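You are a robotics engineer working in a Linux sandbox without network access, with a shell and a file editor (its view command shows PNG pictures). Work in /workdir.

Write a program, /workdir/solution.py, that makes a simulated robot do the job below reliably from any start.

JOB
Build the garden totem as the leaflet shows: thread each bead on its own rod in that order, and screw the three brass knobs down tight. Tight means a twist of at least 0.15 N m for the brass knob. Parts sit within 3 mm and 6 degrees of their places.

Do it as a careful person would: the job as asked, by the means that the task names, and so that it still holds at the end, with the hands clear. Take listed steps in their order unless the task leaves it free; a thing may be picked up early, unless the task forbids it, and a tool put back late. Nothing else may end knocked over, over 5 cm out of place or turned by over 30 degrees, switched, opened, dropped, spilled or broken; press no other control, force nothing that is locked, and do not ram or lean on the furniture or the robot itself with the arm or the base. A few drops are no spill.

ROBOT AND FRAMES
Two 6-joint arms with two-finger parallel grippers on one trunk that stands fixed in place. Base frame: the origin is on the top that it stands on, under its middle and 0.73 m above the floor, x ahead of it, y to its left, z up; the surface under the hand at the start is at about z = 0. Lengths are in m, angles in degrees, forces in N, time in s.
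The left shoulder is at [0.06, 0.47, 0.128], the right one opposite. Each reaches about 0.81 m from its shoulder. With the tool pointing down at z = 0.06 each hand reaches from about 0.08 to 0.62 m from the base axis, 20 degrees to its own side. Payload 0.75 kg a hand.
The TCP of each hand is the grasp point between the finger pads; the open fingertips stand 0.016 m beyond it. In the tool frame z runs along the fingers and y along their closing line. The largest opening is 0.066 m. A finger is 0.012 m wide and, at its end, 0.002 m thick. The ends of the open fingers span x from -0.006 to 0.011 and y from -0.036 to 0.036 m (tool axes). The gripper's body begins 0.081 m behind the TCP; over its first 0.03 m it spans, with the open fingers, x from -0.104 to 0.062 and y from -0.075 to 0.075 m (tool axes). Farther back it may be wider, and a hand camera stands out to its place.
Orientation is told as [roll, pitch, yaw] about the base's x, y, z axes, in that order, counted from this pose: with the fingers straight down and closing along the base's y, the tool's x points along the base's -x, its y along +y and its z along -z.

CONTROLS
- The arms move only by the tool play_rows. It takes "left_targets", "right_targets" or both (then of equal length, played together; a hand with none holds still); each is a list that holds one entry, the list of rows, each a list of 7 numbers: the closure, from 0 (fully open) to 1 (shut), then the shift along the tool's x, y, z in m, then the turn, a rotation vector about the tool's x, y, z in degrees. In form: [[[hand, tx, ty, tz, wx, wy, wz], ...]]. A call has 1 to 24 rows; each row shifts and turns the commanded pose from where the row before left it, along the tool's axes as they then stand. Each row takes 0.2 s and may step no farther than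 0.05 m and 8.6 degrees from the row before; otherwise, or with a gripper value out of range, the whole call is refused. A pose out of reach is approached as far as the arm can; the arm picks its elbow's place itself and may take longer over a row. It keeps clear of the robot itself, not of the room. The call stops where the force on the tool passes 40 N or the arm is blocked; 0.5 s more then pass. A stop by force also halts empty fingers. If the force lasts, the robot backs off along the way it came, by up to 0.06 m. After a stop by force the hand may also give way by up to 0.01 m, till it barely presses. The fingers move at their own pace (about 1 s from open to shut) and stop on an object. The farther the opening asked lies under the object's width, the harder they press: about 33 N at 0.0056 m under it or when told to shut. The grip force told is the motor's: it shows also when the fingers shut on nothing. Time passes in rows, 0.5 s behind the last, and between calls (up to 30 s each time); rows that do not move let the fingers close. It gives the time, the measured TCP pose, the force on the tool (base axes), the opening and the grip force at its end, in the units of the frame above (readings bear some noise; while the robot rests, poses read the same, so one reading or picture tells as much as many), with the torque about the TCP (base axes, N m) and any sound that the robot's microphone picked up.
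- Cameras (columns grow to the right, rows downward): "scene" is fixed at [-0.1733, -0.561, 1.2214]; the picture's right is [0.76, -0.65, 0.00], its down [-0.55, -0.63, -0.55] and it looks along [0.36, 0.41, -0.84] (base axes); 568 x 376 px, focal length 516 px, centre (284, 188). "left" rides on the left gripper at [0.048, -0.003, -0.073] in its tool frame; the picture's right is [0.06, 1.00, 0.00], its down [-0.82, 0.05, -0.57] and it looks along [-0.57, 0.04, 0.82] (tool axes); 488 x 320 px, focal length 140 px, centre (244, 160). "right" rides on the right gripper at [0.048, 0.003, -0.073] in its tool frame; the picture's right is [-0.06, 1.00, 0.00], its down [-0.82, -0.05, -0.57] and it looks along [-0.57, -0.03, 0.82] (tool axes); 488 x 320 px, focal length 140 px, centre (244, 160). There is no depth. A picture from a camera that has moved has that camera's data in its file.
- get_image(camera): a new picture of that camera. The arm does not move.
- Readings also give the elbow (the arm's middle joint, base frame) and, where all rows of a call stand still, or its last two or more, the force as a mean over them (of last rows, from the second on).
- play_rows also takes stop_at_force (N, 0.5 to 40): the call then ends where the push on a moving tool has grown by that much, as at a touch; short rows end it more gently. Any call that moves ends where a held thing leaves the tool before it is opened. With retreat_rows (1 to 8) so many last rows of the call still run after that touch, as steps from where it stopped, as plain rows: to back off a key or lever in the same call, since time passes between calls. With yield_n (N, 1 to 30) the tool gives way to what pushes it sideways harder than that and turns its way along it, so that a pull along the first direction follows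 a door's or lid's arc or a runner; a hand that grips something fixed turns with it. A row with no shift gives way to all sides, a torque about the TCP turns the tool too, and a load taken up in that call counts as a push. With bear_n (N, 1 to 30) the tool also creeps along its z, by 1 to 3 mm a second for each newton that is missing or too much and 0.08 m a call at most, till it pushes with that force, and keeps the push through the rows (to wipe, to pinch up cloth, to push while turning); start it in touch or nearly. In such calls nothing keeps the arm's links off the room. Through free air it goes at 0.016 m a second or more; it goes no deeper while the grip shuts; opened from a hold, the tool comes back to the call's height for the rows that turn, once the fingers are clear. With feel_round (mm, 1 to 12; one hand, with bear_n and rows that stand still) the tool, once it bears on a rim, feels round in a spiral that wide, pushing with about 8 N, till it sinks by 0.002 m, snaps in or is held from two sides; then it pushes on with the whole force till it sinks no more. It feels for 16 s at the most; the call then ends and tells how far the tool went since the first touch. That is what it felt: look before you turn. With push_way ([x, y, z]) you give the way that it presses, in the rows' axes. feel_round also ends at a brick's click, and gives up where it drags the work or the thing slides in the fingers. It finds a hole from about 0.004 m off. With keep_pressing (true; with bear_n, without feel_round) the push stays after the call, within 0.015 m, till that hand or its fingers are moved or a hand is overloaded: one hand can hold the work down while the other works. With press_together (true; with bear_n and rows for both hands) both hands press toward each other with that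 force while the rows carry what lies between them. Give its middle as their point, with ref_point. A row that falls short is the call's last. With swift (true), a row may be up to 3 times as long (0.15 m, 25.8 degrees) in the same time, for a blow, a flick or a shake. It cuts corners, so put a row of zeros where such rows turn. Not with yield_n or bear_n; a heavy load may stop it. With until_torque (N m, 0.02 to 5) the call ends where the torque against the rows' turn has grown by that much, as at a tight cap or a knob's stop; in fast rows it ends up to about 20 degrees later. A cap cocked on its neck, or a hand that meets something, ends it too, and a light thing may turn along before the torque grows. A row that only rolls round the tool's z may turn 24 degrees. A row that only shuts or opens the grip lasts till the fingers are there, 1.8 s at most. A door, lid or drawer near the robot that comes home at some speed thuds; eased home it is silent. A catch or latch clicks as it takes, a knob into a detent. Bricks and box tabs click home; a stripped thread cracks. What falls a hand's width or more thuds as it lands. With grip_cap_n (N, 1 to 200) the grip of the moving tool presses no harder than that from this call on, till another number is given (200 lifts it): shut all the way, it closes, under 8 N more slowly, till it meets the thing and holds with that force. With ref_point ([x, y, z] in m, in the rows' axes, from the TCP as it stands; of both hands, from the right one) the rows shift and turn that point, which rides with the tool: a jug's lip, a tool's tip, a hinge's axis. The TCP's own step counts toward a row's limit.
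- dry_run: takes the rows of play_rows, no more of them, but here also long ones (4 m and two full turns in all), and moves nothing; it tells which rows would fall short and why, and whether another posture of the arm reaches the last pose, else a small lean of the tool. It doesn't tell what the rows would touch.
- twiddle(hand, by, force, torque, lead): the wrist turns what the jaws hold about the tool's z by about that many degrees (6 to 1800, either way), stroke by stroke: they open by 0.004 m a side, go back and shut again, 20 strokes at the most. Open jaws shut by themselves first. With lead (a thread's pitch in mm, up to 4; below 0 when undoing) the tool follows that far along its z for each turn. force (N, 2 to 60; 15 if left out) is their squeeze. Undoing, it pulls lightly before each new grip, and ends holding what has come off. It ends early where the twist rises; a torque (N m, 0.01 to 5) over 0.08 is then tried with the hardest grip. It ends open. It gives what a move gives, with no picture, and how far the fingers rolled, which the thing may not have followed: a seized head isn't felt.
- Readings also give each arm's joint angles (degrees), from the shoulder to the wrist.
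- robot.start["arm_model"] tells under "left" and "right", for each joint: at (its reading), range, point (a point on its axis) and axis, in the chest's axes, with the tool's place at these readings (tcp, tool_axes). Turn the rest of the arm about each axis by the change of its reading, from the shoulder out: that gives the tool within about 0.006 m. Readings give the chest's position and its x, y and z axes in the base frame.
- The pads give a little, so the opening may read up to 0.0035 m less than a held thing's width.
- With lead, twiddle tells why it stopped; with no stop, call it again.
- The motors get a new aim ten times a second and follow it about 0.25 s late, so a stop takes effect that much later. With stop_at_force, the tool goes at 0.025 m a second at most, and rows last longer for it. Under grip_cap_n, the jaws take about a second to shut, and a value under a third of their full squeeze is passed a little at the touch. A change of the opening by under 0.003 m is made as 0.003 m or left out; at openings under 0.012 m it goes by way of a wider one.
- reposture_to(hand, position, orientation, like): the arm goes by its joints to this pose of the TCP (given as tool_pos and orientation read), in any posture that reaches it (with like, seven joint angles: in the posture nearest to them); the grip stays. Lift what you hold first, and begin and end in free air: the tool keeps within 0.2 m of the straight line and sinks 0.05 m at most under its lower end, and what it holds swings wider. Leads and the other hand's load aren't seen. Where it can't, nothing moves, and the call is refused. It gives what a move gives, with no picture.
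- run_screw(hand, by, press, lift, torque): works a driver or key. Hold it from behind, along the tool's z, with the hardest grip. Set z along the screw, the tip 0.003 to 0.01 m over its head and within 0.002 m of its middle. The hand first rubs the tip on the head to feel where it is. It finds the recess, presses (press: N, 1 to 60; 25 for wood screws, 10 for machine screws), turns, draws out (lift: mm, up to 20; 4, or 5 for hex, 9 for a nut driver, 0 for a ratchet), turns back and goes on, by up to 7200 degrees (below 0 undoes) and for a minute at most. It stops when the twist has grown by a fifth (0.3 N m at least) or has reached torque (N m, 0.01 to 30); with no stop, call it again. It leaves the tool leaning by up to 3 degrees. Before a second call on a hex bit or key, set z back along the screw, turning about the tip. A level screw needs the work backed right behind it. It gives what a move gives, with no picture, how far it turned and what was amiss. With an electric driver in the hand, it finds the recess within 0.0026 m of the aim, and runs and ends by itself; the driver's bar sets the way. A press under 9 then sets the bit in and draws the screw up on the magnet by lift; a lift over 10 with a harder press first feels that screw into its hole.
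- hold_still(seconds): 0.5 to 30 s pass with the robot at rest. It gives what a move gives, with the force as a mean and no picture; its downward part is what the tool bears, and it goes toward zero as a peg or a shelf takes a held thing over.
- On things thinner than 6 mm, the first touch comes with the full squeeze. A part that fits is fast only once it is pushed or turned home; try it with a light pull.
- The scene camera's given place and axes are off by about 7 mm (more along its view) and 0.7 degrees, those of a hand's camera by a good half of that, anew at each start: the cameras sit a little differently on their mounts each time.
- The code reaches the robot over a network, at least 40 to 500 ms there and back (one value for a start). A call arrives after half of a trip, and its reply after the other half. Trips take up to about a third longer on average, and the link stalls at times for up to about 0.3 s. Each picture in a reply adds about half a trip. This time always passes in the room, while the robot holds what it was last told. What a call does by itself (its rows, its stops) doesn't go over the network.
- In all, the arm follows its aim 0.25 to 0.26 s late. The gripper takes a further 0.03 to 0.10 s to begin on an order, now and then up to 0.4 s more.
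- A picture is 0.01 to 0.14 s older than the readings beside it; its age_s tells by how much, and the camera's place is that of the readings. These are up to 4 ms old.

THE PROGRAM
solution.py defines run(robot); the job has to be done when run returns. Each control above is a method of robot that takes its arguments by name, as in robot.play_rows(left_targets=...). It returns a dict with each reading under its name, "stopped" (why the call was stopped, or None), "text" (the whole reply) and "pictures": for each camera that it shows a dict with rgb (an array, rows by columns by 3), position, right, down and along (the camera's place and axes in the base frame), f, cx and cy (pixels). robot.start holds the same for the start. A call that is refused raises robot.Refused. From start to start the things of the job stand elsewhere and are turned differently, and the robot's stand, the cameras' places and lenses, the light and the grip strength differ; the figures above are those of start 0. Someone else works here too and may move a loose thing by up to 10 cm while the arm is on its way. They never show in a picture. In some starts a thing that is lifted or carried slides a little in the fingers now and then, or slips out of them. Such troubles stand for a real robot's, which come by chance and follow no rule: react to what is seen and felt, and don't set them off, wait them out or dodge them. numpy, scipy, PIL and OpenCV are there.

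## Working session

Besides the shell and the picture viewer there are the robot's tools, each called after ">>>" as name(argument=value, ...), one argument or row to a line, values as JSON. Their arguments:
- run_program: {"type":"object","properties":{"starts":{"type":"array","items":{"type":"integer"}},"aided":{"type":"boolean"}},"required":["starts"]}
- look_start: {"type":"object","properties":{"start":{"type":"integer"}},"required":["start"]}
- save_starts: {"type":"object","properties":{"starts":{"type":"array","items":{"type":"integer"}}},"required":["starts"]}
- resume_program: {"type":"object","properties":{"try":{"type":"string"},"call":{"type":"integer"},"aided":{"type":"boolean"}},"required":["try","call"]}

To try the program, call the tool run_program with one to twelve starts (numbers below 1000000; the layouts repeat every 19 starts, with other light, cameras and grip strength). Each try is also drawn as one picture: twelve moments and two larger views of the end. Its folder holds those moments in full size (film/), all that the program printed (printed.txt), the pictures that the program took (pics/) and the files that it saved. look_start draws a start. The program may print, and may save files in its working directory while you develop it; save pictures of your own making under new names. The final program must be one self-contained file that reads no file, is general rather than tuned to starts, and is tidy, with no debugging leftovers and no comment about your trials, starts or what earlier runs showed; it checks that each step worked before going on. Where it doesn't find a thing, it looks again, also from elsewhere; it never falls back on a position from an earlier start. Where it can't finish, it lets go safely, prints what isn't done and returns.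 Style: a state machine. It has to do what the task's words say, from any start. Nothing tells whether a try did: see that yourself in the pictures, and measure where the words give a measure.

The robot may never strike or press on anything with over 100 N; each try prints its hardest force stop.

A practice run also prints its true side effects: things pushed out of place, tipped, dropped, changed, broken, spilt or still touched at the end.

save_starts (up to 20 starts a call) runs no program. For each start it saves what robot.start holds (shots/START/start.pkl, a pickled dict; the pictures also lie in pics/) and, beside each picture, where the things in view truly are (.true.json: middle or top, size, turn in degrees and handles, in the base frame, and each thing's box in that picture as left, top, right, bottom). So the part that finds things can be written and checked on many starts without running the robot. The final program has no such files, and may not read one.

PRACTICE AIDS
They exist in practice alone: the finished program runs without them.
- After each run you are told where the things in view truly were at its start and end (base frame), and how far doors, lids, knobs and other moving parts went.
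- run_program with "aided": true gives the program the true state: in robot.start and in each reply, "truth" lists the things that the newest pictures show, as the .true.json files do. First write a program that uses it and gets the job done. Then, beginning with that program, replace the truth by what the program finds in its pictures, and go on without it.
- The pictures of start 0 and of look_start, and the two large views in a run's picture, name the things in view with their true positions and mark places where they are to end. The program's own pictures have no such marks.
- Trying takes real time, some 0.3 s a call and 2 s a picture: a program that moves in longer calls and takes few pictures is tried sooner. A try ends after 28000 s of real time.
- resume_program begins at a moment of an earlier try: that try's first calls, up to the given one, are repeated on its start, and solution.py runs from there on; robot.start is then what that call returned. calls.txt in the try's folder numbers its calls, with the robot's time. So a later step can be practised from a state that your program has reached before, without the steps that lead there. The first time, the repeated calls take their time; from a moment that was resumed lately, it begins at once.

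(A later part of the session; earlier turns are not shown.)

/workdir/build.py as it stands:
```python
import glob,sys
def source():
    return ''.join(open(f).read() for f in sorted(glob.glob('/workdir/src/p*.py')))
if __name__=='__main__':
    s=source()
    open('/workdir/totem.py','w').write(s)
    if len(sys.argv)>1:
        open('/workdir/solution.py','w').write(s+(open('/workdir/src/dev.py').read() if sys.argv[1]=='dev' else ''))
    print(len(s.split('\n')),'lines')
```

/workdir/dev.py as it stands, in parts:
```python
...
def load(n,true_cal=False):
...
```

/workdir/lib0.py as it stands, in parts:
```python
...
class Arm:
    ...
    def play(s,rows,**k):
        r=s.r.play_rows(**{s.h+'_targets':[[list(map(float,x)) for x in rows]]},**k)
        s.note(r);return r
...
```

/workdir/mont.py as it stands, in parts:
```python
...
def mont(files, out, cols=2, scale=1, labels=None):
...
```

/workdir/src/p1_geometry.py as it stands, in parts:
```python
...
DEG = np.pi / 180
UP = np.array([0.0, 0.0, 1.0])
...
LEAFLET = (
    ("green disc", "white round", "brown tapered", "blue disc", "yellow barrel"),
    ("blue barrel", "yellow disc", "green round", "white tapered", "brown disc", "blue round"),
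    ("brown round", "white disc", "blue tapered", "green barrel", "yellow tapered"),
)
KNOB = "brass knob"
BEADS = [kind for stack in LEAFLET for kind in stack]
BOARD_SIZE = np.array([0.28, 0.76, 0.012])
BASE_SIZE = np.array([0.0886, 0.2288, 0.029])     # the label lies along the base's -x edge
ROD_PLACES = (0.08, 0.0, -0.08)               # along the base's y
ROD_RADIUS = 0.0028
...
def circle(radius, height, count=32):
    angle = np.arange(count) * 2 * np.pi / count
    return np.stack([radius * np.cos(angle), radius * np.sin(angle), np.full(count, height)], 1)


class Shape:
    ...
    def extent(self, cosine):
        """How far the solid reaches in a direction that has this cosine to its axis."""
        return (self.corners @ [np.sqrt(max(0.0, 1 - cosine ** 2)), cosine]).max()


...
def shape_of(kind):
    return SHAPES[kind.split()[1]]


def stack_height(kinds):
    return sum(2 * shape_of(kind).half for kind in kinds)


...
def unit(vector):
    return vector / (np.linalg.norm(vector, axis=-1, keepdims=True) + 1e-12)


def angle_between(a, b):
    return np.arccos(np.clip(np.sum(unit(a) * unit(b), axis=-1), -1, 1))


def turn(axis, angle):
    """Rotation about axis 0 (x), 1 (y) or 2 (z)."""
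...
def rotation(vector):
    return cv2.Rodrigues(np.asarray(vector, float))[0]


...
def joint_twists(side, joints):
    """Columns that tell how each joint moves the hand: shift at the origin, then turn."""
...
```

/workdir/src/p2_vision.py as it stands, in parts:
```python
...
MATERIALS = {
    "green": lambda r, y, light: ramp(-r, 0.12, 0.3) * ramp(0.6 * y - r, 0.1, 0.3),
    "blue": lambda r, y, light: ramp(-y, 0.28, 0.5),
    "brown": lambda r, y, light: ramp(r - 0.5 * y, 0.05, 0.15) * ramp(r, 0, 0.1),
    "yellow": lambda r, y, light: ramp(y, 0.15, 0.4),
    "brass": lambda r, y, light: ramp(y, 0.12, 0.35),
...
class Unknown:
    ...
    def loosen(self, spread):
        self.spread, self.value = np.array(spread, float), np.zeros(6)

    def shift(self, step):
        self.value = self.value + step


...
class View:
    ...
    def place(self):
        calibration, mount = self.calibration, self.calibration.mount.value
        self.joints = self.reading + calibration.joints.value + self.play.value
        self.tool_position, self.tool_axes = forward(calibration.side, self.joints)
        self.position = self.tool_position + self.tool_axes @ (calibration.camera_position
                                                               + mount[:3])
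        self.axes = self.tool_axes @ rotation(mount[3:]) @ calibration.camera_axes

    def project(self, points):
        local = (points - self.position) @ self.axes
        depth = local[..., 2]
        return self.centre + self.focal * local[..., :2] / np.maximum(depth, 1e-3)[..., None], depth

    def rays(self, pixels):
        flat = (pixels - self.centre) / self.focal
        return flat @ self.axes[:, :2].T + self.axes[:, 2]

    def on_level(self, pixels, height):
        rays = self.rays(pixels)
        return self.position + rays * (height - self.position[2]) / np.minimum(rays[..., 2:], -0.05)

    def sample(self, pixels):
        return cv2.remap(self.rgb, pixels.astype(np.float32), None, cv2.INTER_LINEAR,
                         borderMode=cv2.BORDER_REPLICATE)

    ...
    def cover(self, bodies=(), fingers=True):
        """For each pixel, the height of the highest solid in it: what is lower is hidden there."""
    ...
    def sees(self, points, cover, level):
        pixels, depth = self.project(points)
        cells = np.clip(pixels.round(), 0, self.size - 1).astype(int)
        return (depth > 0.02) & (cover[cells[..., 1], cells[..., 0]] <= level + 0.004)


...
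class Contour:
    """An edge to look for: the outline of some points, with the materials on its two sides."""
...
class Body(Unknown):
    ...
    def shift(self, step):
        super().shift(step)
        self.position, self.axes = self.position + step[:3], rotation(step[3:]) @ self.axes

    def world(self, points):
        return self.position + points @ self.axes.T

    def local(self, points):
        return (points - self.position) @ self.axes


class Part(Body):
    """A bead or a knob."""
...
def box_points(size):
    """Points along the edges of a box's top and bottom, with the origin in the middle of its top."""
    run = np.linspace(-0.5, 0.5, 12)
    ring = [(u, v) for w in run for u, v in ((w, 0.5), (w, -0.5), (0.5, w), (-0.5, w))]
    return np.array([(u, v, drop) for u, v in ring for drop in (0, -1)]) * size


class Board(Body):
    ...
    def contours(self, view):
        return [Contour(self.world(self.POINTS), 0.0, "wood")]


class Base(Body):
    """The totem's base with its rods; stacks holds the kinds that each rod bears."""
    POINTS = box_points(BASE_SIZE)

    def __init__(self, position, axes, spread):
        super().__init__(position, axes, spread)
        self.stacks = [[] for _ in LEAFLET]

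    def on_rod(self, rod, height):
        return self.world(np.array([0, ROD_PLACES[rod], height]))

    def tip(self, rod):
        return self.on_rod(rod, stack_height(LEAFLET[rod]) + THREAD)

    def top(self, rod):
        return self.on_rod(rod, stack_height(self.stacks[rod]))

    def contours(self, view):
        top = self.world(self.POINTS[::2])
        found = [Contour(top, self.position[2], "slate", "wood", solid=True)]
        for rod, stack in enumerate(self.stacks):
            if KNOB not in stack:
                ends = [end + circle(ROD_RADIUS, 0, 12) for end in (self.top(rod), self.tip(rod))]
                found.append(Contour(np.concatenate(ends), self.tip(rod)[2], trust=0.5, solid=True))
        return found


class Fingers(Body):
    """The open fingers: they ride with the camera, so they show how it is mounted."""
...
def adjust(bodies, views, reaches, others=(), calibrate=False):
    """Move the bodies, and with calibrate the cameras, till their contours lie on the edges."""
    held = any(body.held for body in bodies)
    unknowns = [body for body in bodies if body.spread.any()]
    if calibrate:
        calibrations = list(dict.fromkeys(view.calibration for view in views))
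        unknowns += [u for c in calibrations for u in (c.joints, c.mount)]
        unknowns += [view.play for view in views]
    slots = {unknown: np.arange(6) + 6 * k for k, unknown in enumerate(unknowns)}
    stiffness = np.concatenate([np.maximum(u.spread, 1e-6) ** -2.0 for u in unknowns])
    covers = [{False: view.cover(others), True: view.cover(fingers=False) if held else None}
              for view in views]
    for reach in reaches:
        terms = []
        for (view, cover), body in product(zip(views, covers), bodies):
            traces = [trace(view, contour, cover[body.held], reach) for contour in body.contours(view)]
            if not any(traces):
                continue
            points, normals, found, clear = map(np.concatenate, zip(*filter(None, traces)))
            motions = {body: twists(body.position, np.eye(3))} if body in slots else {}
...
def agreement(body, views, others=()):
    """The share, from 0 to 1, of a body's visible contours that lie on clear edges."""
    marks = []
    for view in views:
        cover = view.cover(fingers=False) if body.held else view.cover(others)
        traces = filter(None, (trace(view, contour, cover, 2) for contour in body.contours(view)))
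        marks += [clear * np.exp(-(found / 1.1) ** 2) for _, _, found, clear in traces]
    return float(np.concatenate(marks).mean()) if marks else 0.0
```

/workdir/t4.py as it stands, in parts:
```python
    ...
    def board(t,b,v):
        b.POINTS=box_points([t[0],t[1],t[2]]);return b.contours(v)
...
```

View /workdir/v/m.png

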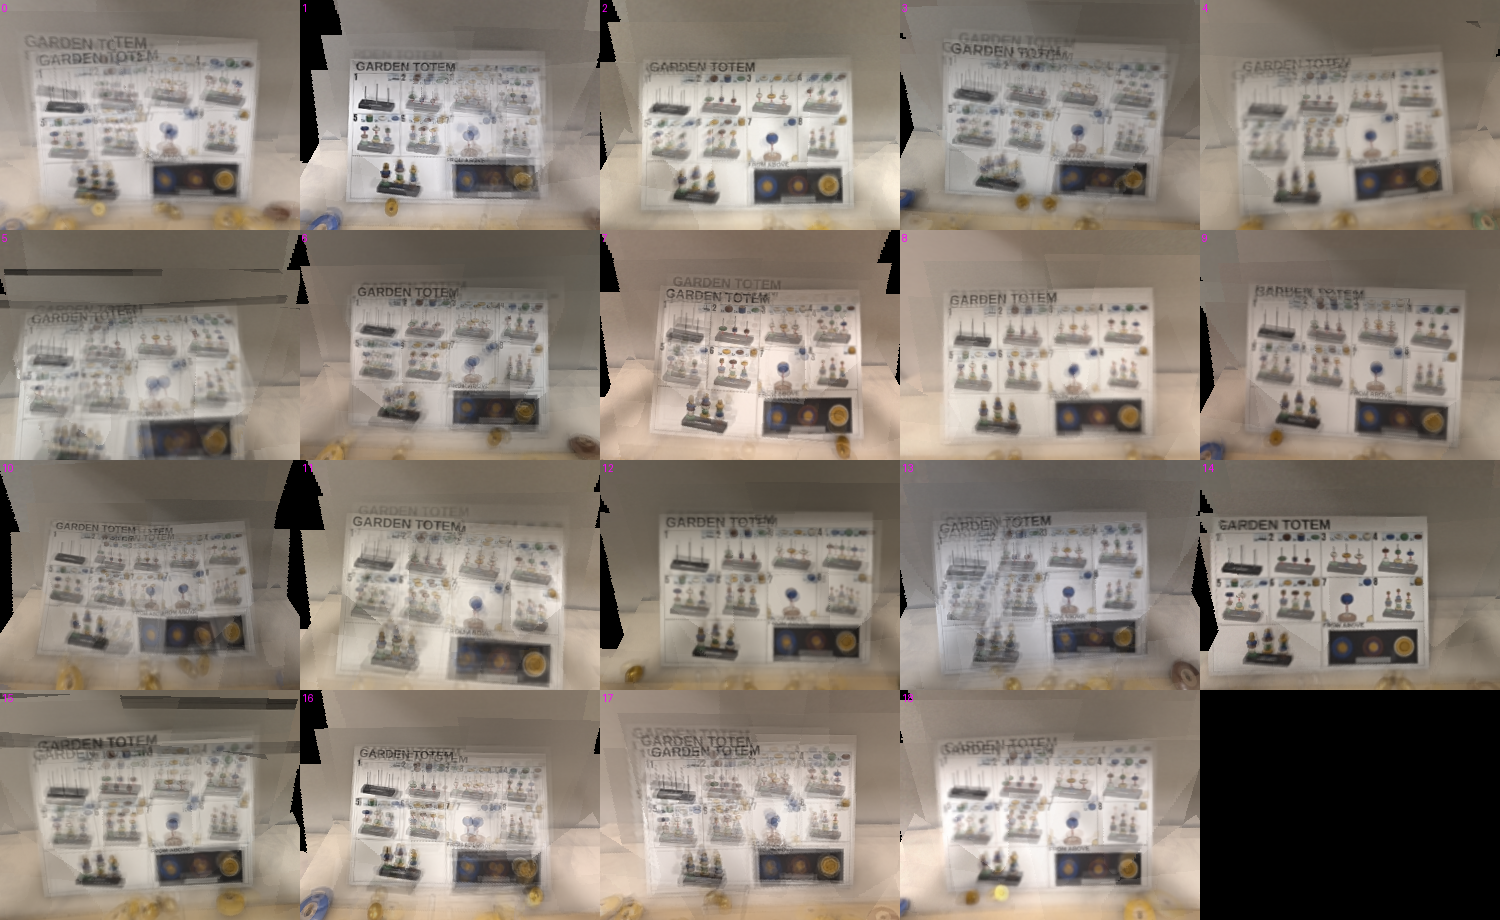

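```bash
cd /workdir && python - <<'E'
s=open('src/p2_vision.py').read()
s=s.replace('''class Base(Body):''','''class Leaflet(Body):
    """The sheet on its stand: x runs up it from the middle of its foot, z points off its face."""
    PANEL = box_points([0.072, 0.174, 0]) + [0.042, -0.106, 0]
    SHEET = box_points(SHEET_SIZE) + [SHEET_SIZE[0] / 2, 0, 0]

    def contours(self, view):
        return [Contour(self.world(self.PANEL), 0.0, "dark"),
                Contour(self.world(self.SHEET), 0.0, trust=0.3)]


class Base(Body):''')
s=s.replace('''        return [Contour(self.world(self.POINTS), 0.0, "wood")]
''','''        return [Contour(self.world(self.POINTS), 0.0, "wood")]

    def inside(self, points):
        """How far inside the board's edge these points lie."""
        return (BOARD_SIZE[:2] / 2 - abs(self.local(points)[..., :2])).min(-1)

    def ground(self, points):
        return np.where(self.inside(points) > 0, self.position[2], 0.0)
''')
open('src/p2_vision.py','w').write(s)
s=open('src/p1_geometry.py').read()
s=s.replace('''ROD_PLACES =''','''SHEET_SIZE, SHEET_LEAN = np.array([0.297, 0.42, 0]), 30 * DEG
ROD_PLACES =''')
open('src/p1_geometry.py','w').write(s)
E
cat > src/p3_scene.py <<'E'


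# ---------------------------------------------------------------------------------------------
# Finding the things on the table
# ---------------------------------------------------------------------------------------------

GLAZES = ("green", "blue", "brown", "yellow", "white")
FLAT = [0.02, 0.02, 0.0007, 0.3 * DEG, 0.3 * DEG, 0.1]     # spreads of a part that sits flat
FREE = [0.02, 0.02, 0.006, 0.4, 0.4, 0.4]                  # and of one that may lie anyhow
STANDING = [0.02, 0.02, 0.001, 0.6 * DEG, 0.6 * DEG, 0.1]  # and of the base
SEEN = 0.3                                                 # agreement that shows a thing is there


def grid(xs, ys, height):
    return np.stack([*np.meshgrid(xs, ys, indexing="ij"), np.full((len(xs), len(ys)), height)], -1)


def learn_wood(views):
    """Take each camera's colour for the board, whose middle lies straight ahead of the robot."""
    points = grid(np.arange(0.24, 0.44, 0.01), np.arange(-0.3, 0.31, 0.01), BOARD_SIZE[2])
    for calibration in {view.calibration for view in views}:
        colours = [view.sample(view.project(points)[0])[view.sees(points, view.cover(), 0)]
                   for view in views if view.calibration is calibration]
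        logs = np.log(np.concatenate(colours) + 4)
        light = logs.mean(1, keepdims=True)
        calibration.wood = np.median(logs - light, 0) + np.median(light)


def sightings(view):
    """What may be a part in a view, as (glaze, pixel, height): blobs, and holes in a glaze."""
    tint = view.tint(cv2.GaussianBlur(view.rgb, (0, 0), 0.6))
    free = view.cover() < 0
    found = []
    for glaze in GLAZES:
        mask = ((MATERIALS[glaze](*tint) > 0.5) & free).astype(np.uint8)
        for outline in cv2.findContours(mask, cv2.RETR_EXTERNAL, cv2.CHAIN_APPROX_SIMPLE)[0]:
            moments = cv2.moments(cv2.convexHull(outline))
            if moments["m00"] >= 6:
                pixel = np.array([moments["m10"], moments["m01"]]) / moments["m00"]
                depth = view.project(view.on_level(pixel, 0.023))[1]
                area = moments["m00"] * (depth / view.focal) ** 2 / np.linalg.norm(view.rays(pixel))
                if 0.012 < 2 * np.sqrt(area / np.pi) < 0.07:
                    found.append((glaze, pixel, 0.023))
    dents = np.max([cv2.GaussianBlur(tint[2], (0, 0), 2.2 * size)
                    - cv2.GaussianBlur(tint[2], (0, 0), 0.7 * size) for size in (1, 1.7)], 0)
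    peaks = (dents > 0.15) & (dents == cv2.dilate(dents, np.ones((7, 7)))) & free
    for pixel in np.argwhere(peaks)[:, ::-1].astype(float):
        rings = view.on_level(pixel, 0.031) + [circle(0.0072, 0, 12), circle(0.014, -0.003, 12)]
        face, body = np.moveaxis(view.tint(view.sample(view.project(rings)[0])), 1, 0)
        if MATERIALS["wood"](*face).mean() > 0.5:
            found += [(glaze, pixel, 0.031) for glaze in GLAZES
                      if MATERIALS[glaze](*body).mean() > 0.3]
    return [(glaze, pixel, height) for glaze, pixel, height in found
            if within_sight(view, view.on_level(pixel, height))]


def within_sight(view, point):
    sight = view.position - point
    return np.linalg.norm(sight) < 0.48 and unit(sight)[2] > 0.45 and -0.1 < point[0] < 0.8


def align_views(views):
    """A first calibration: the joint offsets that bring all sightings of a part together."""
    seen = [(view, *sighting) for view in views for sighting in sightings(view)]
    alike = np.array([[a[0] is not b[0] and a[1] == b[1] for b in seen] for a in seen])
    calibrations = list(dict.fromkeys(view.calibration for view in views))
    stiffness = np.concatenate([c.joints.spread for c in calibrations]) ** -2.0
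    for blur in np.geomspace(0.035, 0.005, 14):
        motions = {view: joint_twists(view.calibration.side, view.joints) for view in views}
        points, jacobian = np.zeros((len(seen), 2)), np.zeros((len(seen), 2, len(stiffness)))
        for k, (view, _, pixel, height) in enumerate(seen):
            point, ray = view.on_level(pixel, height), view.rays(pixel)
            moves = motions[view][:3] + np.cross(motions[view][3:].T, point).T
            slot = 6 * calibrations.index(view.calibration)
            points[k] = point[:2]
            jacobian[k, :, slot:slot + 6] = moves[:2] - np.outer(ray[:2] / ray[2], moves[2])
        bonds = alike * np.exp(-np.sum((points[:, None] - points) ** 2, 2) / (2 * blur ** 2))
        bonds /= np.sqrt(np.outer(bonds.sum(1) + 1, bonds.sum(1) + 1)) * blur ** 2
        springs = np.diag(bonds.sum(1)) - bonds
        pull = -stiffness * np.concatenate([c.joints.value for c in calibrations])
        matrix = np.diag(stiffness)
        for axis in range(2):
            matrix += jacobian[:, axis].T @ springs @ jacobian[:, axis]
            pull -= jacobian[:, axis].T @ springs @ points[:, axis]
        for calibration, step in zip(calibrations, np.linalg.solve(matrix, pull).reshape(-1, 6)):
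            calibration.joints.shift(step)
        for view in views:
            view.place()


def overlay(views, points, material):
    """How well each point of a grid suits a material, mostly by the nearest views of it."""
    total, weights = 0, 1e-3
    for view in views:
        weight = view.sees(points, view.cover(), 0) / np.sum((points - view.position) ** 2, -1) ** 2
        suits = MATERIALS[material](*view.tint(view.sample(view.project(points)[0])))
        total, weights = total + weight * suits, weights + weight
    return (total / weights).astype(np.float32)


def find_rectangle(views, material, size, height):
    """The place and axes of the level rectangle that best stands out as this material."""
    cell = 0.005
    points = grid(np.arange(0.08, 0.6, cell), np.arange(-0.5, 0.5, cell), height)
    suits = overlay(views, points, material)
    span = np.arange(-int(size[1] / cell * 0.7), int(size[1] / cell * 0.7) + 1) * cell
    best = []
    for yaw in np.arange(-90, 90, 4) * DEG:
        outside = (abs(grid(span, span, 0) @ turn(2, yaw)) - size / 2)[..., :2].max(-1)
        inner, rim = outside < 0, (outside >= 0) & (outside < 0.025)
        kernel = (inner / inner.sum() - rim / rim.sum()).astype(np.float32)
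        match = cv2.filter2D(suits, -1, kernel, borderType=cv2.BORDER_CONSTANT)
        best.append((match.max(), yaw, match.argmax()))
    _, yaw, cell_index = max(best)
    return points.reshape(-1, 3)[cell_index], turn(2, yaw)


def best_views(views, point, count):
    """Near views that show a point, from directions as different as there are."""
    views = [view for view in views if within_sight(view, point)
             and view.sees(point + circle(0.015, 0, 4), view.bare, 0).all()]
    chosen = []

    def cost(view):
        sight = view.position - point
        repeats = sum(np.exp(-angle_between(sight, c.position - point) / 0.3) for c in chosen)
        return np.linalg.norm(sight) * (1 + repeats)

    while views and len(chosen) < count:
        chosen.append(min(views, key=cost))
        views.remove(chosen[-1])
    return chosen


def seeds(views):
    """Places at which several sightings agree on a glaze."""
    seen = [(glaze, view.on_level(pixel, height))
            for view in views for glaze, pixel, height in sightings(view)]
    for glaze in GLAZES:
        points = np.array([point[:2] for colour, point in seen if colour == glaze]).reshape(-1, 2)
        while len(points):
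            apart = np.linalg.norm(points[:, None] - points, axis=2)
            middle = np.exp(-(apart / 0.008) ** 2).sum(1).argmax()
            group = points[apart[middle] < 0.011]
            place = np.r_[group.mean(0), 0.02]
            if len(group) >= min(2, len(best_views(views, place, 3)) / 2):
                yield glaze, place
            points = points[apart[middle] > 0.019]


def lying_axes(kind):
    """The ways other than flat in which a kind may come to rest."""
    tilts, count = ((40, 125), 6) if kind == KNOB else ((35, 90), 4)
    return [turn(2, azimuth) @ turn(1, tilt * DEG) @ UP for tilt in tilts
            for azimuth in np.arange(count) * (np.pi if tilt == 90 else 2 * np.pi) / count]


class Scene:
    """Where everything is. Loose parts are those that still have to go on a rod."""

    def __init__(self, views):
        learn_wood(views)
        adjust([Fingers(np.zeros(3))], views[::2], (20, 10, 5), calibrate=True)
        align_views(views)
        place, axes = find_rectangle(views, "wood", BOARD_SIZE, BOARD_SIZE[2])
        self.board = Board(place, axes, [0.02, 0.02, 0, 0, 0, 0.05])
        adjust([self.board], views, (6, 3))
        self.leaflet = Leaflet(self.board.world(BOARD_SIZE * [0.5, 0, -1] + [0.034, 0, 0]),
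                               axes @ turn(1, SHEET_LEAN - np.pi / 2),
                               [0.02, 0.03, 0.001, 0.003, 0.01, 0.06])
        adjust([self.leaflet], views, (14, 8, 5))
        self.base, self.loose = None, []
        self.find_base(views)
        self.find_parts(views)
        self.refine(views)

    def refine(self, views):
        """Fit all things and both calibrations together."""
        bodies = [self.base, *self.loose]
        adjust(bodies + [Fingers(np.zeros(3))], views, (4, 3, 2), bodies, calibrate=True)
        adjust([self.board, self.leaflet], views, (3, 2), bodies)
        for part in self.loose:
            self.settle(part, best_views(views, part.position, 5))

    def missing(self):
        kinds = BEADS + [KNOB] * len(LEAFLET)
        for kind in [part.kind for part in self.loose] + sum(self.base.stacks, []):
            kinds.remove(kind)
        return kinds

    def threaded(self):
        return [Part(kind, self.base.on_rod(rod, stack_height(stack[:k]) + shape_of(kind).half))
                for rod, stack in enumerate(self.base.stacks) for k, kind in enumerate(stack)]

    def bodies(self, without=None):
        return [body for body in [self.base, *self.loose, *self.threaded()] if body is not without]

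    def find_base(self, views):
        """Look for the base, and tell its front by the label; True if it shows clearly."""
        height = BOARD_SIZE[2] + BASE_SIZE[2]
        base = Base(*find_rectangle(views, "slate", BASE_SIZE, height), STANDING)
        adjust([base], views, (5, 3))
        label = grid(np.linspace(0.027, 0.038, 4), np.linspace(-0.04, 0.04, 12), 0)
        back, front = (overlay(views, base.world(label * sign), "dark").mean() for sign in (1, -1))
        if front > back:
            base.axes = base.axes @ turn(2, np.pi)
        if self.base:
            base.stacks = self.base.stacks
        self.base = base
        return agreement(base, best_views(views, base.position, 4), self.threaded()) > SEEN

    def try_part(self, kind, place, axis, views):
        """Fit one kind at a place; gives its agreement with the views, and the part."""
        part = Part(kind, place, axis, FREE)
        part.position[2] = self.board.ground(place) + part.shape.extent(-axis[2])
        adjust([part], views, (4, 3, 2))
        clearance = part.position[2] - part.shape.extent(-part.axis[2])
        if not -0.006 < clearance < BOARD_SIZE[2] + 0.008 or np.hypot(*part.value[:2]) > 0.02:
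            return 0.0, part
        return agreement(part, views), part

    def find_parts(self, views):
        """Look for all kinds that are missing, and take the best fits as loose parts."""
        wanted, tried = self.missing(), []

        def overlaps(place, radius):
            return any(np.hypot(*(place - part.position)[:2]) < 0.7 * (radius + part.shape.radius)
                       for part in self.loose)

        places = [(glaze, place, best_views(views, place, 3)) for glaze, place in seeds(views)
                  if self.leaflet.local(place)[2] > 0 or abs(self.leaflet.local(place)[1]) > 0.22]
        for upright, enough in ((True, 0.6), (False, SEEN)):
            for (glaze, place, near), kind in product(places, sorted(set(wanted))):
                suits = kind.split()[0].replace("brass", "yellow") == glaze
                if suits and near and not overlaps(place, 0.005):
                    tried += [self.try_part(kind, place, axis, near)
                              for axis in ([UP] if upright else lying_axes(kind))]
            for score, part in sorted(tried, key=lambda trial: -trial[0]):
                if (score > enough and part.kind in wanted
                        and not overlaps(part.position, part.shape.radius)):
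                    wanted.remove(part.kind)
                    self.loose.append(part)
                    self.settle(part, best_views(views, part.position, 5))

    def settle(self, part, views):
        """Set a part flat on the board or table if it is nearly so, and fit it again."""
        edge = abs(self.board.inside(part.position))
        flat = part.tilt < (25 if edge > part.shape.radius else 8) * DEG
        if flat:
            part.axes = np.eye(3)
            part.position[2] = self.board.ground(part.position) + part.shape.half
        part.loosen(FLAT if flat else FREE)
        adjust([part], views, (3, 2), self.bodies(without=part))
E
python - <<'E'
s=open('/workdir/src/p2_vision.py').read()
s=s.replace('''        self.axes = self.tool_axes @ rotation(mount[3:]) @ calibration.camera_axes
''','''        self.axes = self.tool_axes @ rotation(mount[3:]) @ calibration.camera_axes
        self.bare = self.cover()
''')
s=s.replace('''    covers = [{False: view.cover(others), True: view.cover(fingers=False) if held else None}
              for view in views]''','''    covers = [{False: view.cover(others) if others else view.bare,
               True: view.cover(fingers=False) if held else None} for view in views]''')
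s=s.replace('''view.cover(fingers=False) if body.held else view.cover(others)''','''view.cover(others, fingers=not body.held)''')
open('/workdir/src/p2_vision.py','w').write(s)
s=open('/workdir/src/p3_scene.py').read()
s=s.replace('view.cover()','view.bare')
open('/workdir/src/p3_scene.py','w').write(s)
E
python build.py
cat > t7.py <<'E'
from t1 import *
import gc
SEL=[0,1,2,3,4,5,6,7,9,11]
def one(n,show=True):
    G,cals,V=load(n);V=[v for i,v in enumerate(V) if i%12 in SEL]
    t=time.process_time();S=Scene(V);t=time.process_time()-t
    b=G['base'];e=[];bad=[]
    for p in S.loose:
        if p.kind in G['parts']:
            g=G['parts'][p.kind];d=(p.position-g['centre'])*1000;gt=min(g['tilt'],180-g['tilt'])
            if np.hypot(*d[:2])>4 or abs(p.tilt/DEG-gt)>6: bad.append((p.kind,d.round(0).tolist(),round(p.tilt/DEG),gt))
            else: e.append(d)
    sc=sorted((round(agreement(p,best_views(V,p.position,4),S.bodies(p)),2),p.kind) for p in S.loose)
    lf=S.board.local(S.leaflet.position)
    print(n,'%.0fs'%t,'base',((S.base.position-b['centre'])[:2]*1000).round(1),round((np.arctan2(S.base.axes[1,0],S.base.axes[0,0])/DEG-b['yaw']-90+180)%360-180,1),'err',np.mean(e,0).round(1),np.std(e,0).round(1),'leaf',(lf[:2]*1000-[140,0]).round(0),round(S.leaflet.value[5]/DEG,1),round(agreement(S.leaflet,V),2),'knobs',[round(p.tilt/DEG) for p in S.loose if p.kind==KNOB],sc[:2],S.missing(),bad,flush=True)
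    return S,V,G
if __name__=='__main__':
    for n in map(int,sys.argv[1:]):
        S,V,G=one(n);pickle.dump((S,[v.calibration for v in V[::10]],[v.play.value for v in V]),open(f'gt/S{n}.pkl','wb'))
E
python t7.py 3 0 1
```

```text
787 lines
3 15s base [ 5.4 -4.3] -0.3 err nan nan leaf [28. -9.] 1.2 0.05 knobs [0, 0, 0] [(0.27, 'blue barrel'), (0.31, 'blue tapered')] ['green barrel'] [('white disc', [8.0, -3.0, -5.0], 0, 0), ('brown disc', [4.0, -7.0, -3.0], 0, 0), ('green disc', [9.0, -1.0, -10.0], 0, 0), ('white tapered', [7.0, -1.0, -8.0], 0, 0), ('brown tapered', [4.0, -5.0, -6.0], 0, 0), ('yellow disc', [7.0, -5.0, -5.0], 0, 0), ('blue tapered', [1.0, -6.0, 6.0], 0, 23), ('blue disc', [14.0, -3.0, -5.0], 0, 22), ('brown round', [8.0, -3.0, -8.0], 0, 0), ('blue round', [3.0, -7.0, -3.0], 56, 0), ('yellow barrel', [6.0, -2.0, -7.0], 84, 90), ('green round', [5.0, -4.0, -7.0], 0, 0), ('white round', [3.0, -5.0, -7.0], 0, 0), ('blue barrel', [304.0, -298.0, 1.0], 0, 0)]
0 14s base [-4.   2.9] 0.2 err [-3.2 -0.4 -7.8] [0.3 1.3 0.3] leaf [37. -9.] 0.6 0.06 knobs [36] [(0.33, 'brass knob'), (0.53, 'blue round')] ['yellow barrel', 'blue barrel', 'yellow disc', 'brown disc', 'green barrel', 'brass knob', 'brass knob'] [('blue disc', [-3.0, 4.0, -4.0], 0, 0), ('white tapered', [-3.0, 4.0, -2.0], 0, 0), ('green disc', [-3.0, 4.0, -2.0], 0, 0), ('brown tapered', [-6.0, -1.0, -3.0], 0, 0), ('white round', [-5.0, 0.0, -8.0], 0, 0), ('white disc', [-2.0, 4.0, -2.0], 0, 0), ('blue round', [-3.0, -2.0, -6.0], 69, 0), ('brown round', [-3.0, 4.0, -3.0], 0, 0)]
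1 35s base [-2.4 -4.7] -0.2 err [ 1.5 -2.8 -8.7] [0.7 0.4 0.4] leaf [41.  1.] -1.4 0.05 knobs [0, 0, 0] [(0.26, 'blue barrel'), (0.31, 'yellow barrel')] ['green barrel'] [('yellow disc', [-4.0, -7.0, 0.0], 0, 0), ('brown tapered', [-6.0, -5.0, 2.0], 0, 0), ('brown disc', [-6.0, -7.0, 2.0], 0, 0), ('blue disc', [1.0, -6.0, -6.0], 0, 0), ('blue round', [452.0, 109.0, -12.0], 0, 0), ('blue tapered', [-9.0, -6.0, 8.0], 0, 13), ('green round', [-5.0, -5.0, 1.0], 0, 0), ('brown round', [0.0, -4.0, -5.0], 70, 0), ('white disc', [4.0, -4.0, -10.0], 31, 32), ('white round', [-8.0, -3.0, 6.0], 0, 0), ('blue barrel', [45.0, -334.0, 3.0], 72, 0), ('yellow barrel', [-1.0, -4.0, -4.0], 0, 0)]
numpy/_core/fromnumeric.py:3860: RuntimeWarning: Mean of empty slice.
  return _methods._mean(a, axis=axis, dtype=dtype,
numpy/_core/_methods.py:144: RuntimeWarning: invalid value encountered in scalar divide
  ret = ret.dtype.type(ret / rcount)
numpy/_core/_methods.py:222: RuntimeWarning: Degrees of freedom <= 0 for slice
  ret = _var(a, axis=axis, dtype=dtype, out=out, ddof=ddof,
numpy/_core/_methods.py:180: RuntimeWarning: invalid value encountered in divide
  arrmean = um.true_divide(arrmean, div, out=arrmean,
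numpy/_core/_methods.py:214: RuntimeWarning: invalid value encountered in scalar divide
  ret = ret.dtype.type(ret / rcount)
```

```bash
cd /workdir && cat > t8.py <<'E'
from t7 import *
def err(V,R,P):
    e=[]
    for v,r in zip(V,R):
        for p in P:
            if within_sight(r,p.position) and r.sees(p.position,r.bare,0):
                e.append(v.on_level(r.project(p.position)[0],p.position[2])[:2]-p.position[:2])
    e=np.array(e)*1000;return e.mean(0).round(1),e.std(0).round(1)
for n in map(int,sys.argv[1:]):
    G,cals,V=load(n);_,D,R=ref(n)
    V=[v for i,v in enumerate(V) if i%12 in SEL];R=[v for i,v in enumerate(R) if i%12 in SEL]
    learn_wood(V);print(n,'raw',err(V,R,D['P']),end=' ')
    adjust([Fingers(np.zeros(3))], V[::2], (20, 10, 5), calibrate=True)
    for v in V: v.place()
    print('mount',[((cals[h].mount.value-D['cals'][h].mount.value)*1000).round(1) for h in cals],end=' ')
    t=time.process_time();align_views(V);print('aligned',err(V,R,D['P']),'%.1fs'%(time.process_time()-t))
    print([((cals[h].joints.value-D['cals'][h].joints.value)/DEG).round(1) for h in cals])
E
python t8.py 3 0 1
```

```text
3 raw (array([4.1, 2. ]), array([6.6, 4.8])) mount [array([-0.1,  1.2, -0.1,  8.4,  1.9,  6.3]), array([ 0.3, -0.1,  0.2, -0.3, -4.1, -0.4])] aligned (array([  0.4, -11.6]), array([ 7.4, 11.3])) 2.1s
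[array([ 0.5,  0.3, -0.6, -2. , -0.7, -1.2]), array([-0.6,  0.2,  0. , -0. ,  0.2, -2.1])]
0 raw (array([-3.4,  4.2]), array([5. , 6.4])) mount [array([ 0.1, -0.9,  0.2, -7.8, -2.6, -4.7]), array([ 0. ,  0.2, -0.1,  1.9,  0. ,  0.6])] aligned (array([4.6, 0.9]), array([ 8.8, 11.6])) 1.6s
[array([-1.1, -0.1,  0.3,  2.2,  0.2,  1.4]), array([ 0.5,  0.7, -0.3, -1.3,  0.7, -1.5])]
1 raw (array([5.1, 0.2]), array([4.3, 4.8])) mount [array([-0.3, -0.5, -0.4, -4.1,  4.6, -2.8]), array([-0.3,  1. , -0.2,  7.9,  3.3,  5.2])] aligned (array([-11.1,  -5.7]), array([8.6, 9.3])) 2.0s
[array([-0.7,  0.2, -0.3,  0. ,  0.4, -0.1]), array([-0.5, -0.3, -0.2,  1.5,  2.8,  1.9])]
```

```bash
cd /workdir && cat > t9.py <<'E'
from t7 import *
n=3
G,D,V=ref(n);ims=[]
for k in(12,14,15,16,19,21):
    v=V[k];im=cv2.resize(v.rgb.astype(np.uint8),None,fx=1.3,fy=1.3)
    for g,p,h in sightings(v):
        c=dict(green=(0,255,0),blue=(0,120,255),brown=(255,0,0),yellow=(255,255,0),white=(255,0,255))[g]
        cv2.drawMarker(im,tuple(((p+0.5)*1.3).astype(int)),c,cv2.MARKER_CROSS if h<0.03 else cv2.MARKER_SQUARE,9)
    ims.append(im)
mont(ims,'v/m.png',3,1,list('abcdef'))
E
python t9.py
```

```text
(no output)
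```

View /workdir/v/m.png

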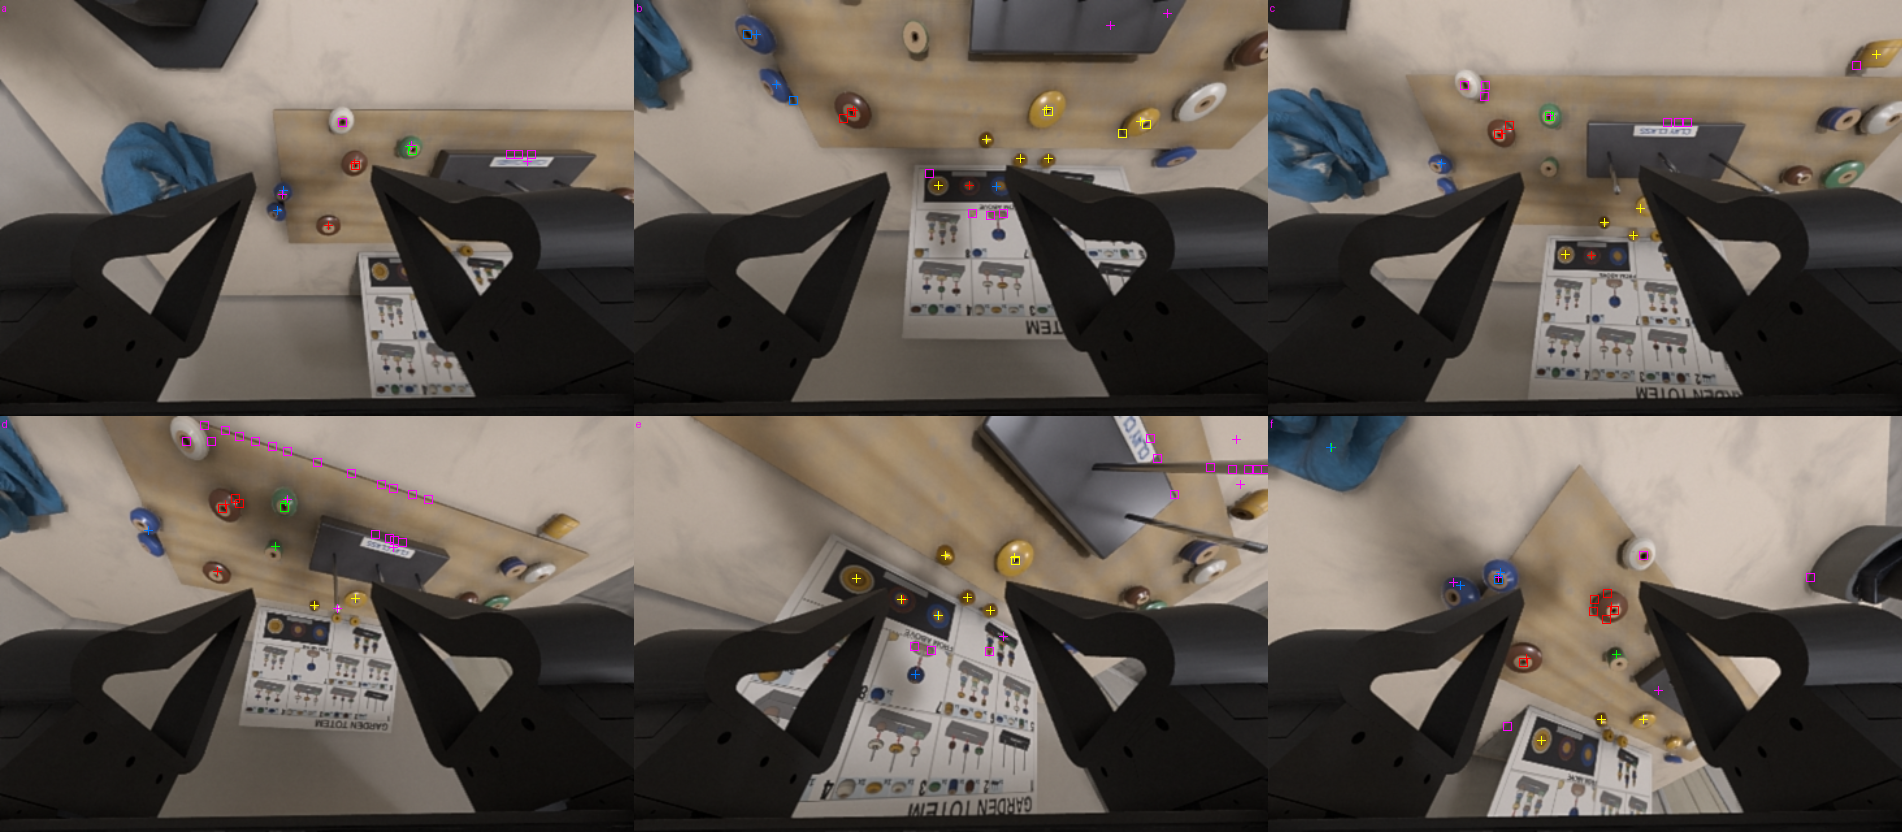

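```bash
cd /workdir && python - <<'E'
s=open('src/p3_scene.py').read()
a=s.index('def sightings');b=s.index('def within_sight')
s=s[:a]+'''def blobs(view):
    """Patches of a part's size in a glaze that stands out, as (glaze, pixel, height)."""
    tint = view.tint(cv2.GaussianBlur(view.rgb, (0, 0), 0.6))
    for glaze in GLAZES[:-1]:
        mask = ((MATERIALS[glaze](*tint) > 0.5) & (view.bare < 0)).astype(np.uint8)
        for outline in cv2.findContours(mask, cv2.RETR_EXTERNAL, cv2.CHAIN_APPROX_SIMPLE)[0]:
            moments = cv2.moments(cv2.convexHull(outline))
            if moments["m00"] >= 6:
                pixel = np.array([moments["m10"], moments["m01"]]) / moments["m00"]
                depth = view.project(view.on_level(pixel, 0.023))[1]
                area = moments["m00"] * (depth / view.focal) ** 2 / np.linalg.norm(view.rays(pixel))
                if 0.012 < 2 * np.sqrt(area / np.pi) < 0.07:
                    yield glaze, pixel, 0.023


def holes(view):
    """Dark pits in a bare clay face, as (the glaze round it or else "barrel", pixel, height)."""
    light = cv2.GaussianBlur(np.log(view.rgb[..., 0] + 20), (0, 0), 0.8)
    pits = (light == cv2.erode(light, np.ones((7, 7)))) & (view.bare < 0)
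    pits &= cv2.blur(light, (9, 9)) - light > 0.08
    for pixel in np.argwhere(pits)[:, ::-1].astype(float):
        rings = view.on_level(pixel, 0.031) + [circle(0.0075, 0, 12), circle(0.015, -0.003, 12)]
        face, body = np.moveaxis(view.tint(view.sample(view.project(rings)[0])), 1, 0)
        depth = np.sort(face[2])[1] - view.tint(view.sample(pixel[None, None]))[2].item()
        if depth > 0.25 and MATERIALS["wood"](*face).mean() > 0.4:
            share, glaze = max((MATERIALS[glaze](*body).mean(), glaze) for glaze in GLAZES)
            yield glaze if share > 0.4 else "barrel", pixel, 0.031


def sightings(view):
    return [(word, pixel, height) for word, pixel, height in (*blobs(view), *holes(view))
            if within_sight(view, view.on_level(pixel, height))]


'''+s[b:]
s=s.replace('''    seen = [(view, *sighting) for view in views for sighting in sightings(view)]
    alike = np.array([[a[0] is not b[0] and a[1] == b[1] for b in seen] for a in seen])
''','''    seen = [(view, word, pixel, height) for view in views for word, pixel, height in sightings(view)
            if view.on_level(pixel, height)[0] < 0.47]
    alike = np.array([[a[0] is not b[0] and a[1] == b[1] for b in seen] for a in seen])
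''')
s=s.replace('np.geomspace(0.035, 0.005, 14)','np.geomspace(0.02, 0.004, 10)')
s=s.replace('''    """Places at which several sightings agree on a glaze."""
    seen = [(glaze, view.on_level(pixel, height))
            for view in views for glaze, pixel, height in sightings(view)]
    for glaze in GLAZES:
        points = np.array([point[:2] for colour, point in seen if colour == glaze]).reshape(-1, 2)
''','''    """Places at which several sightings agree, each with a word of the kinds it may be."""
    seen = {}
    for view in views:
        for word, pixel, height in sightings(view):
            seen.setdefault(word, []).append(view.on_level(pixel, height)[:2])
    for word, points in seen.items():
        points = np.array(points)
''').replace('yield glaze, place','yield word, place')
s=s.replace('''(glaze, place, best_views(views, place, 3)) for glaze, place in seeds(views)''','''(word, place, best_views(views, place, 3)) for word, place in seeds(views)''')
s=s.replace('''for (glaze, place, near), kind''','''for (word, place, near), kind''').replace('''kind.split()[0].replace("brass", "yellow") == glaze''','''word in kind.replace("brass", "yellow")''')
open('src/p3_scene.py','w').write(s)
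E
python build.py; python t8.py 3 0 1 5 6 7 | grep -o "raw.*mount\|aligned.*" | paste - -
```

```text
796 lines
raw (array([4.1, 2. ]), array([6.6, 4.8])) mount	aligned (array([ -1.1, -10.6]), array([ 7.5, 11. ])) 1.3s
raw (array([-3.4,  4.2]), array([5. , 6.4])) mount	aligned (array([4.6, 0.4]), array([ 8.7, 12.5])) 1.1s
raw (array([5.1, 0.2]), array([4.3, 4.8])) mount	aligned (array([-11.8,  -5.8]), array([8.8, 9.3])) 1.4s
raw (array([-3.7, -0.8]), array([4.8, 4.2])) mount	aligned (array([15.8, 10.2]), array([9. , 9.9])) 1.5s
raw (array([0.2, 4.2]), array([9.1, 5.4])) mount	aligned (array([-1.7, -1.9]), array([7.2, 8.4])) 1.6s
raw (array([0.6, 3.5]), array([2.7, 3.8])) mount	aligned (array([-5.4, -8.1]), array([11.3, 11.3])) 1.5s
```

```bash
cd /workdir && cat > t9.py <<'E'
from t7 import *
n=1
G,cals,V=load(n);_,D,R=ref(n)
learn_wood(V);adjust([Fingers(np.zeros(3))], V[::2], (20, 10, 5), calibrate=True)
for v in V: v.place()
def plot(V):
    im=np.full((500,1000,3),255,np.uint8)
    for v in V:
        for g,p,h in sightings(v):
            X=v.on_level(p,h);c=dict(green=(0,200,0),blue=(0,120,255),brown=(255,0,0),yellow=(200,200,0),white=(255,0,255),barrel=(0,0,0))[g]
            cv2.drawMarker(im,(int(500-X[1]*1000),int(600-X[0]*1000)),c,cv2.MARKER_CROSS if v.calibration.side=='left' else cv2.MARKER_SQUARE,5)
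    return im
a=plot(V);align_views(V);b=plot(V)
for h in cals: print(cals[h].joints.value/DEG,D['cals'][h].joints.value/DEG)
mont([a,b,plot(R)],'v/m.png',2,1,['raw','aligned','ref'])
E
python t9.py
```

```text
[-0.0883 -0.1061  0.3704 -1.5337 -0.1121 -0.7439] [ 0.7148 -0.0801  0.4788 -1.5376 -0.36   -0.5309]
[-1.2563 -0.2997 -0.0226  2.2323  3.3666  2.1035] [-0.7211  0.1554 -0.0859  0.6164  0.7942  0.239 ]
```

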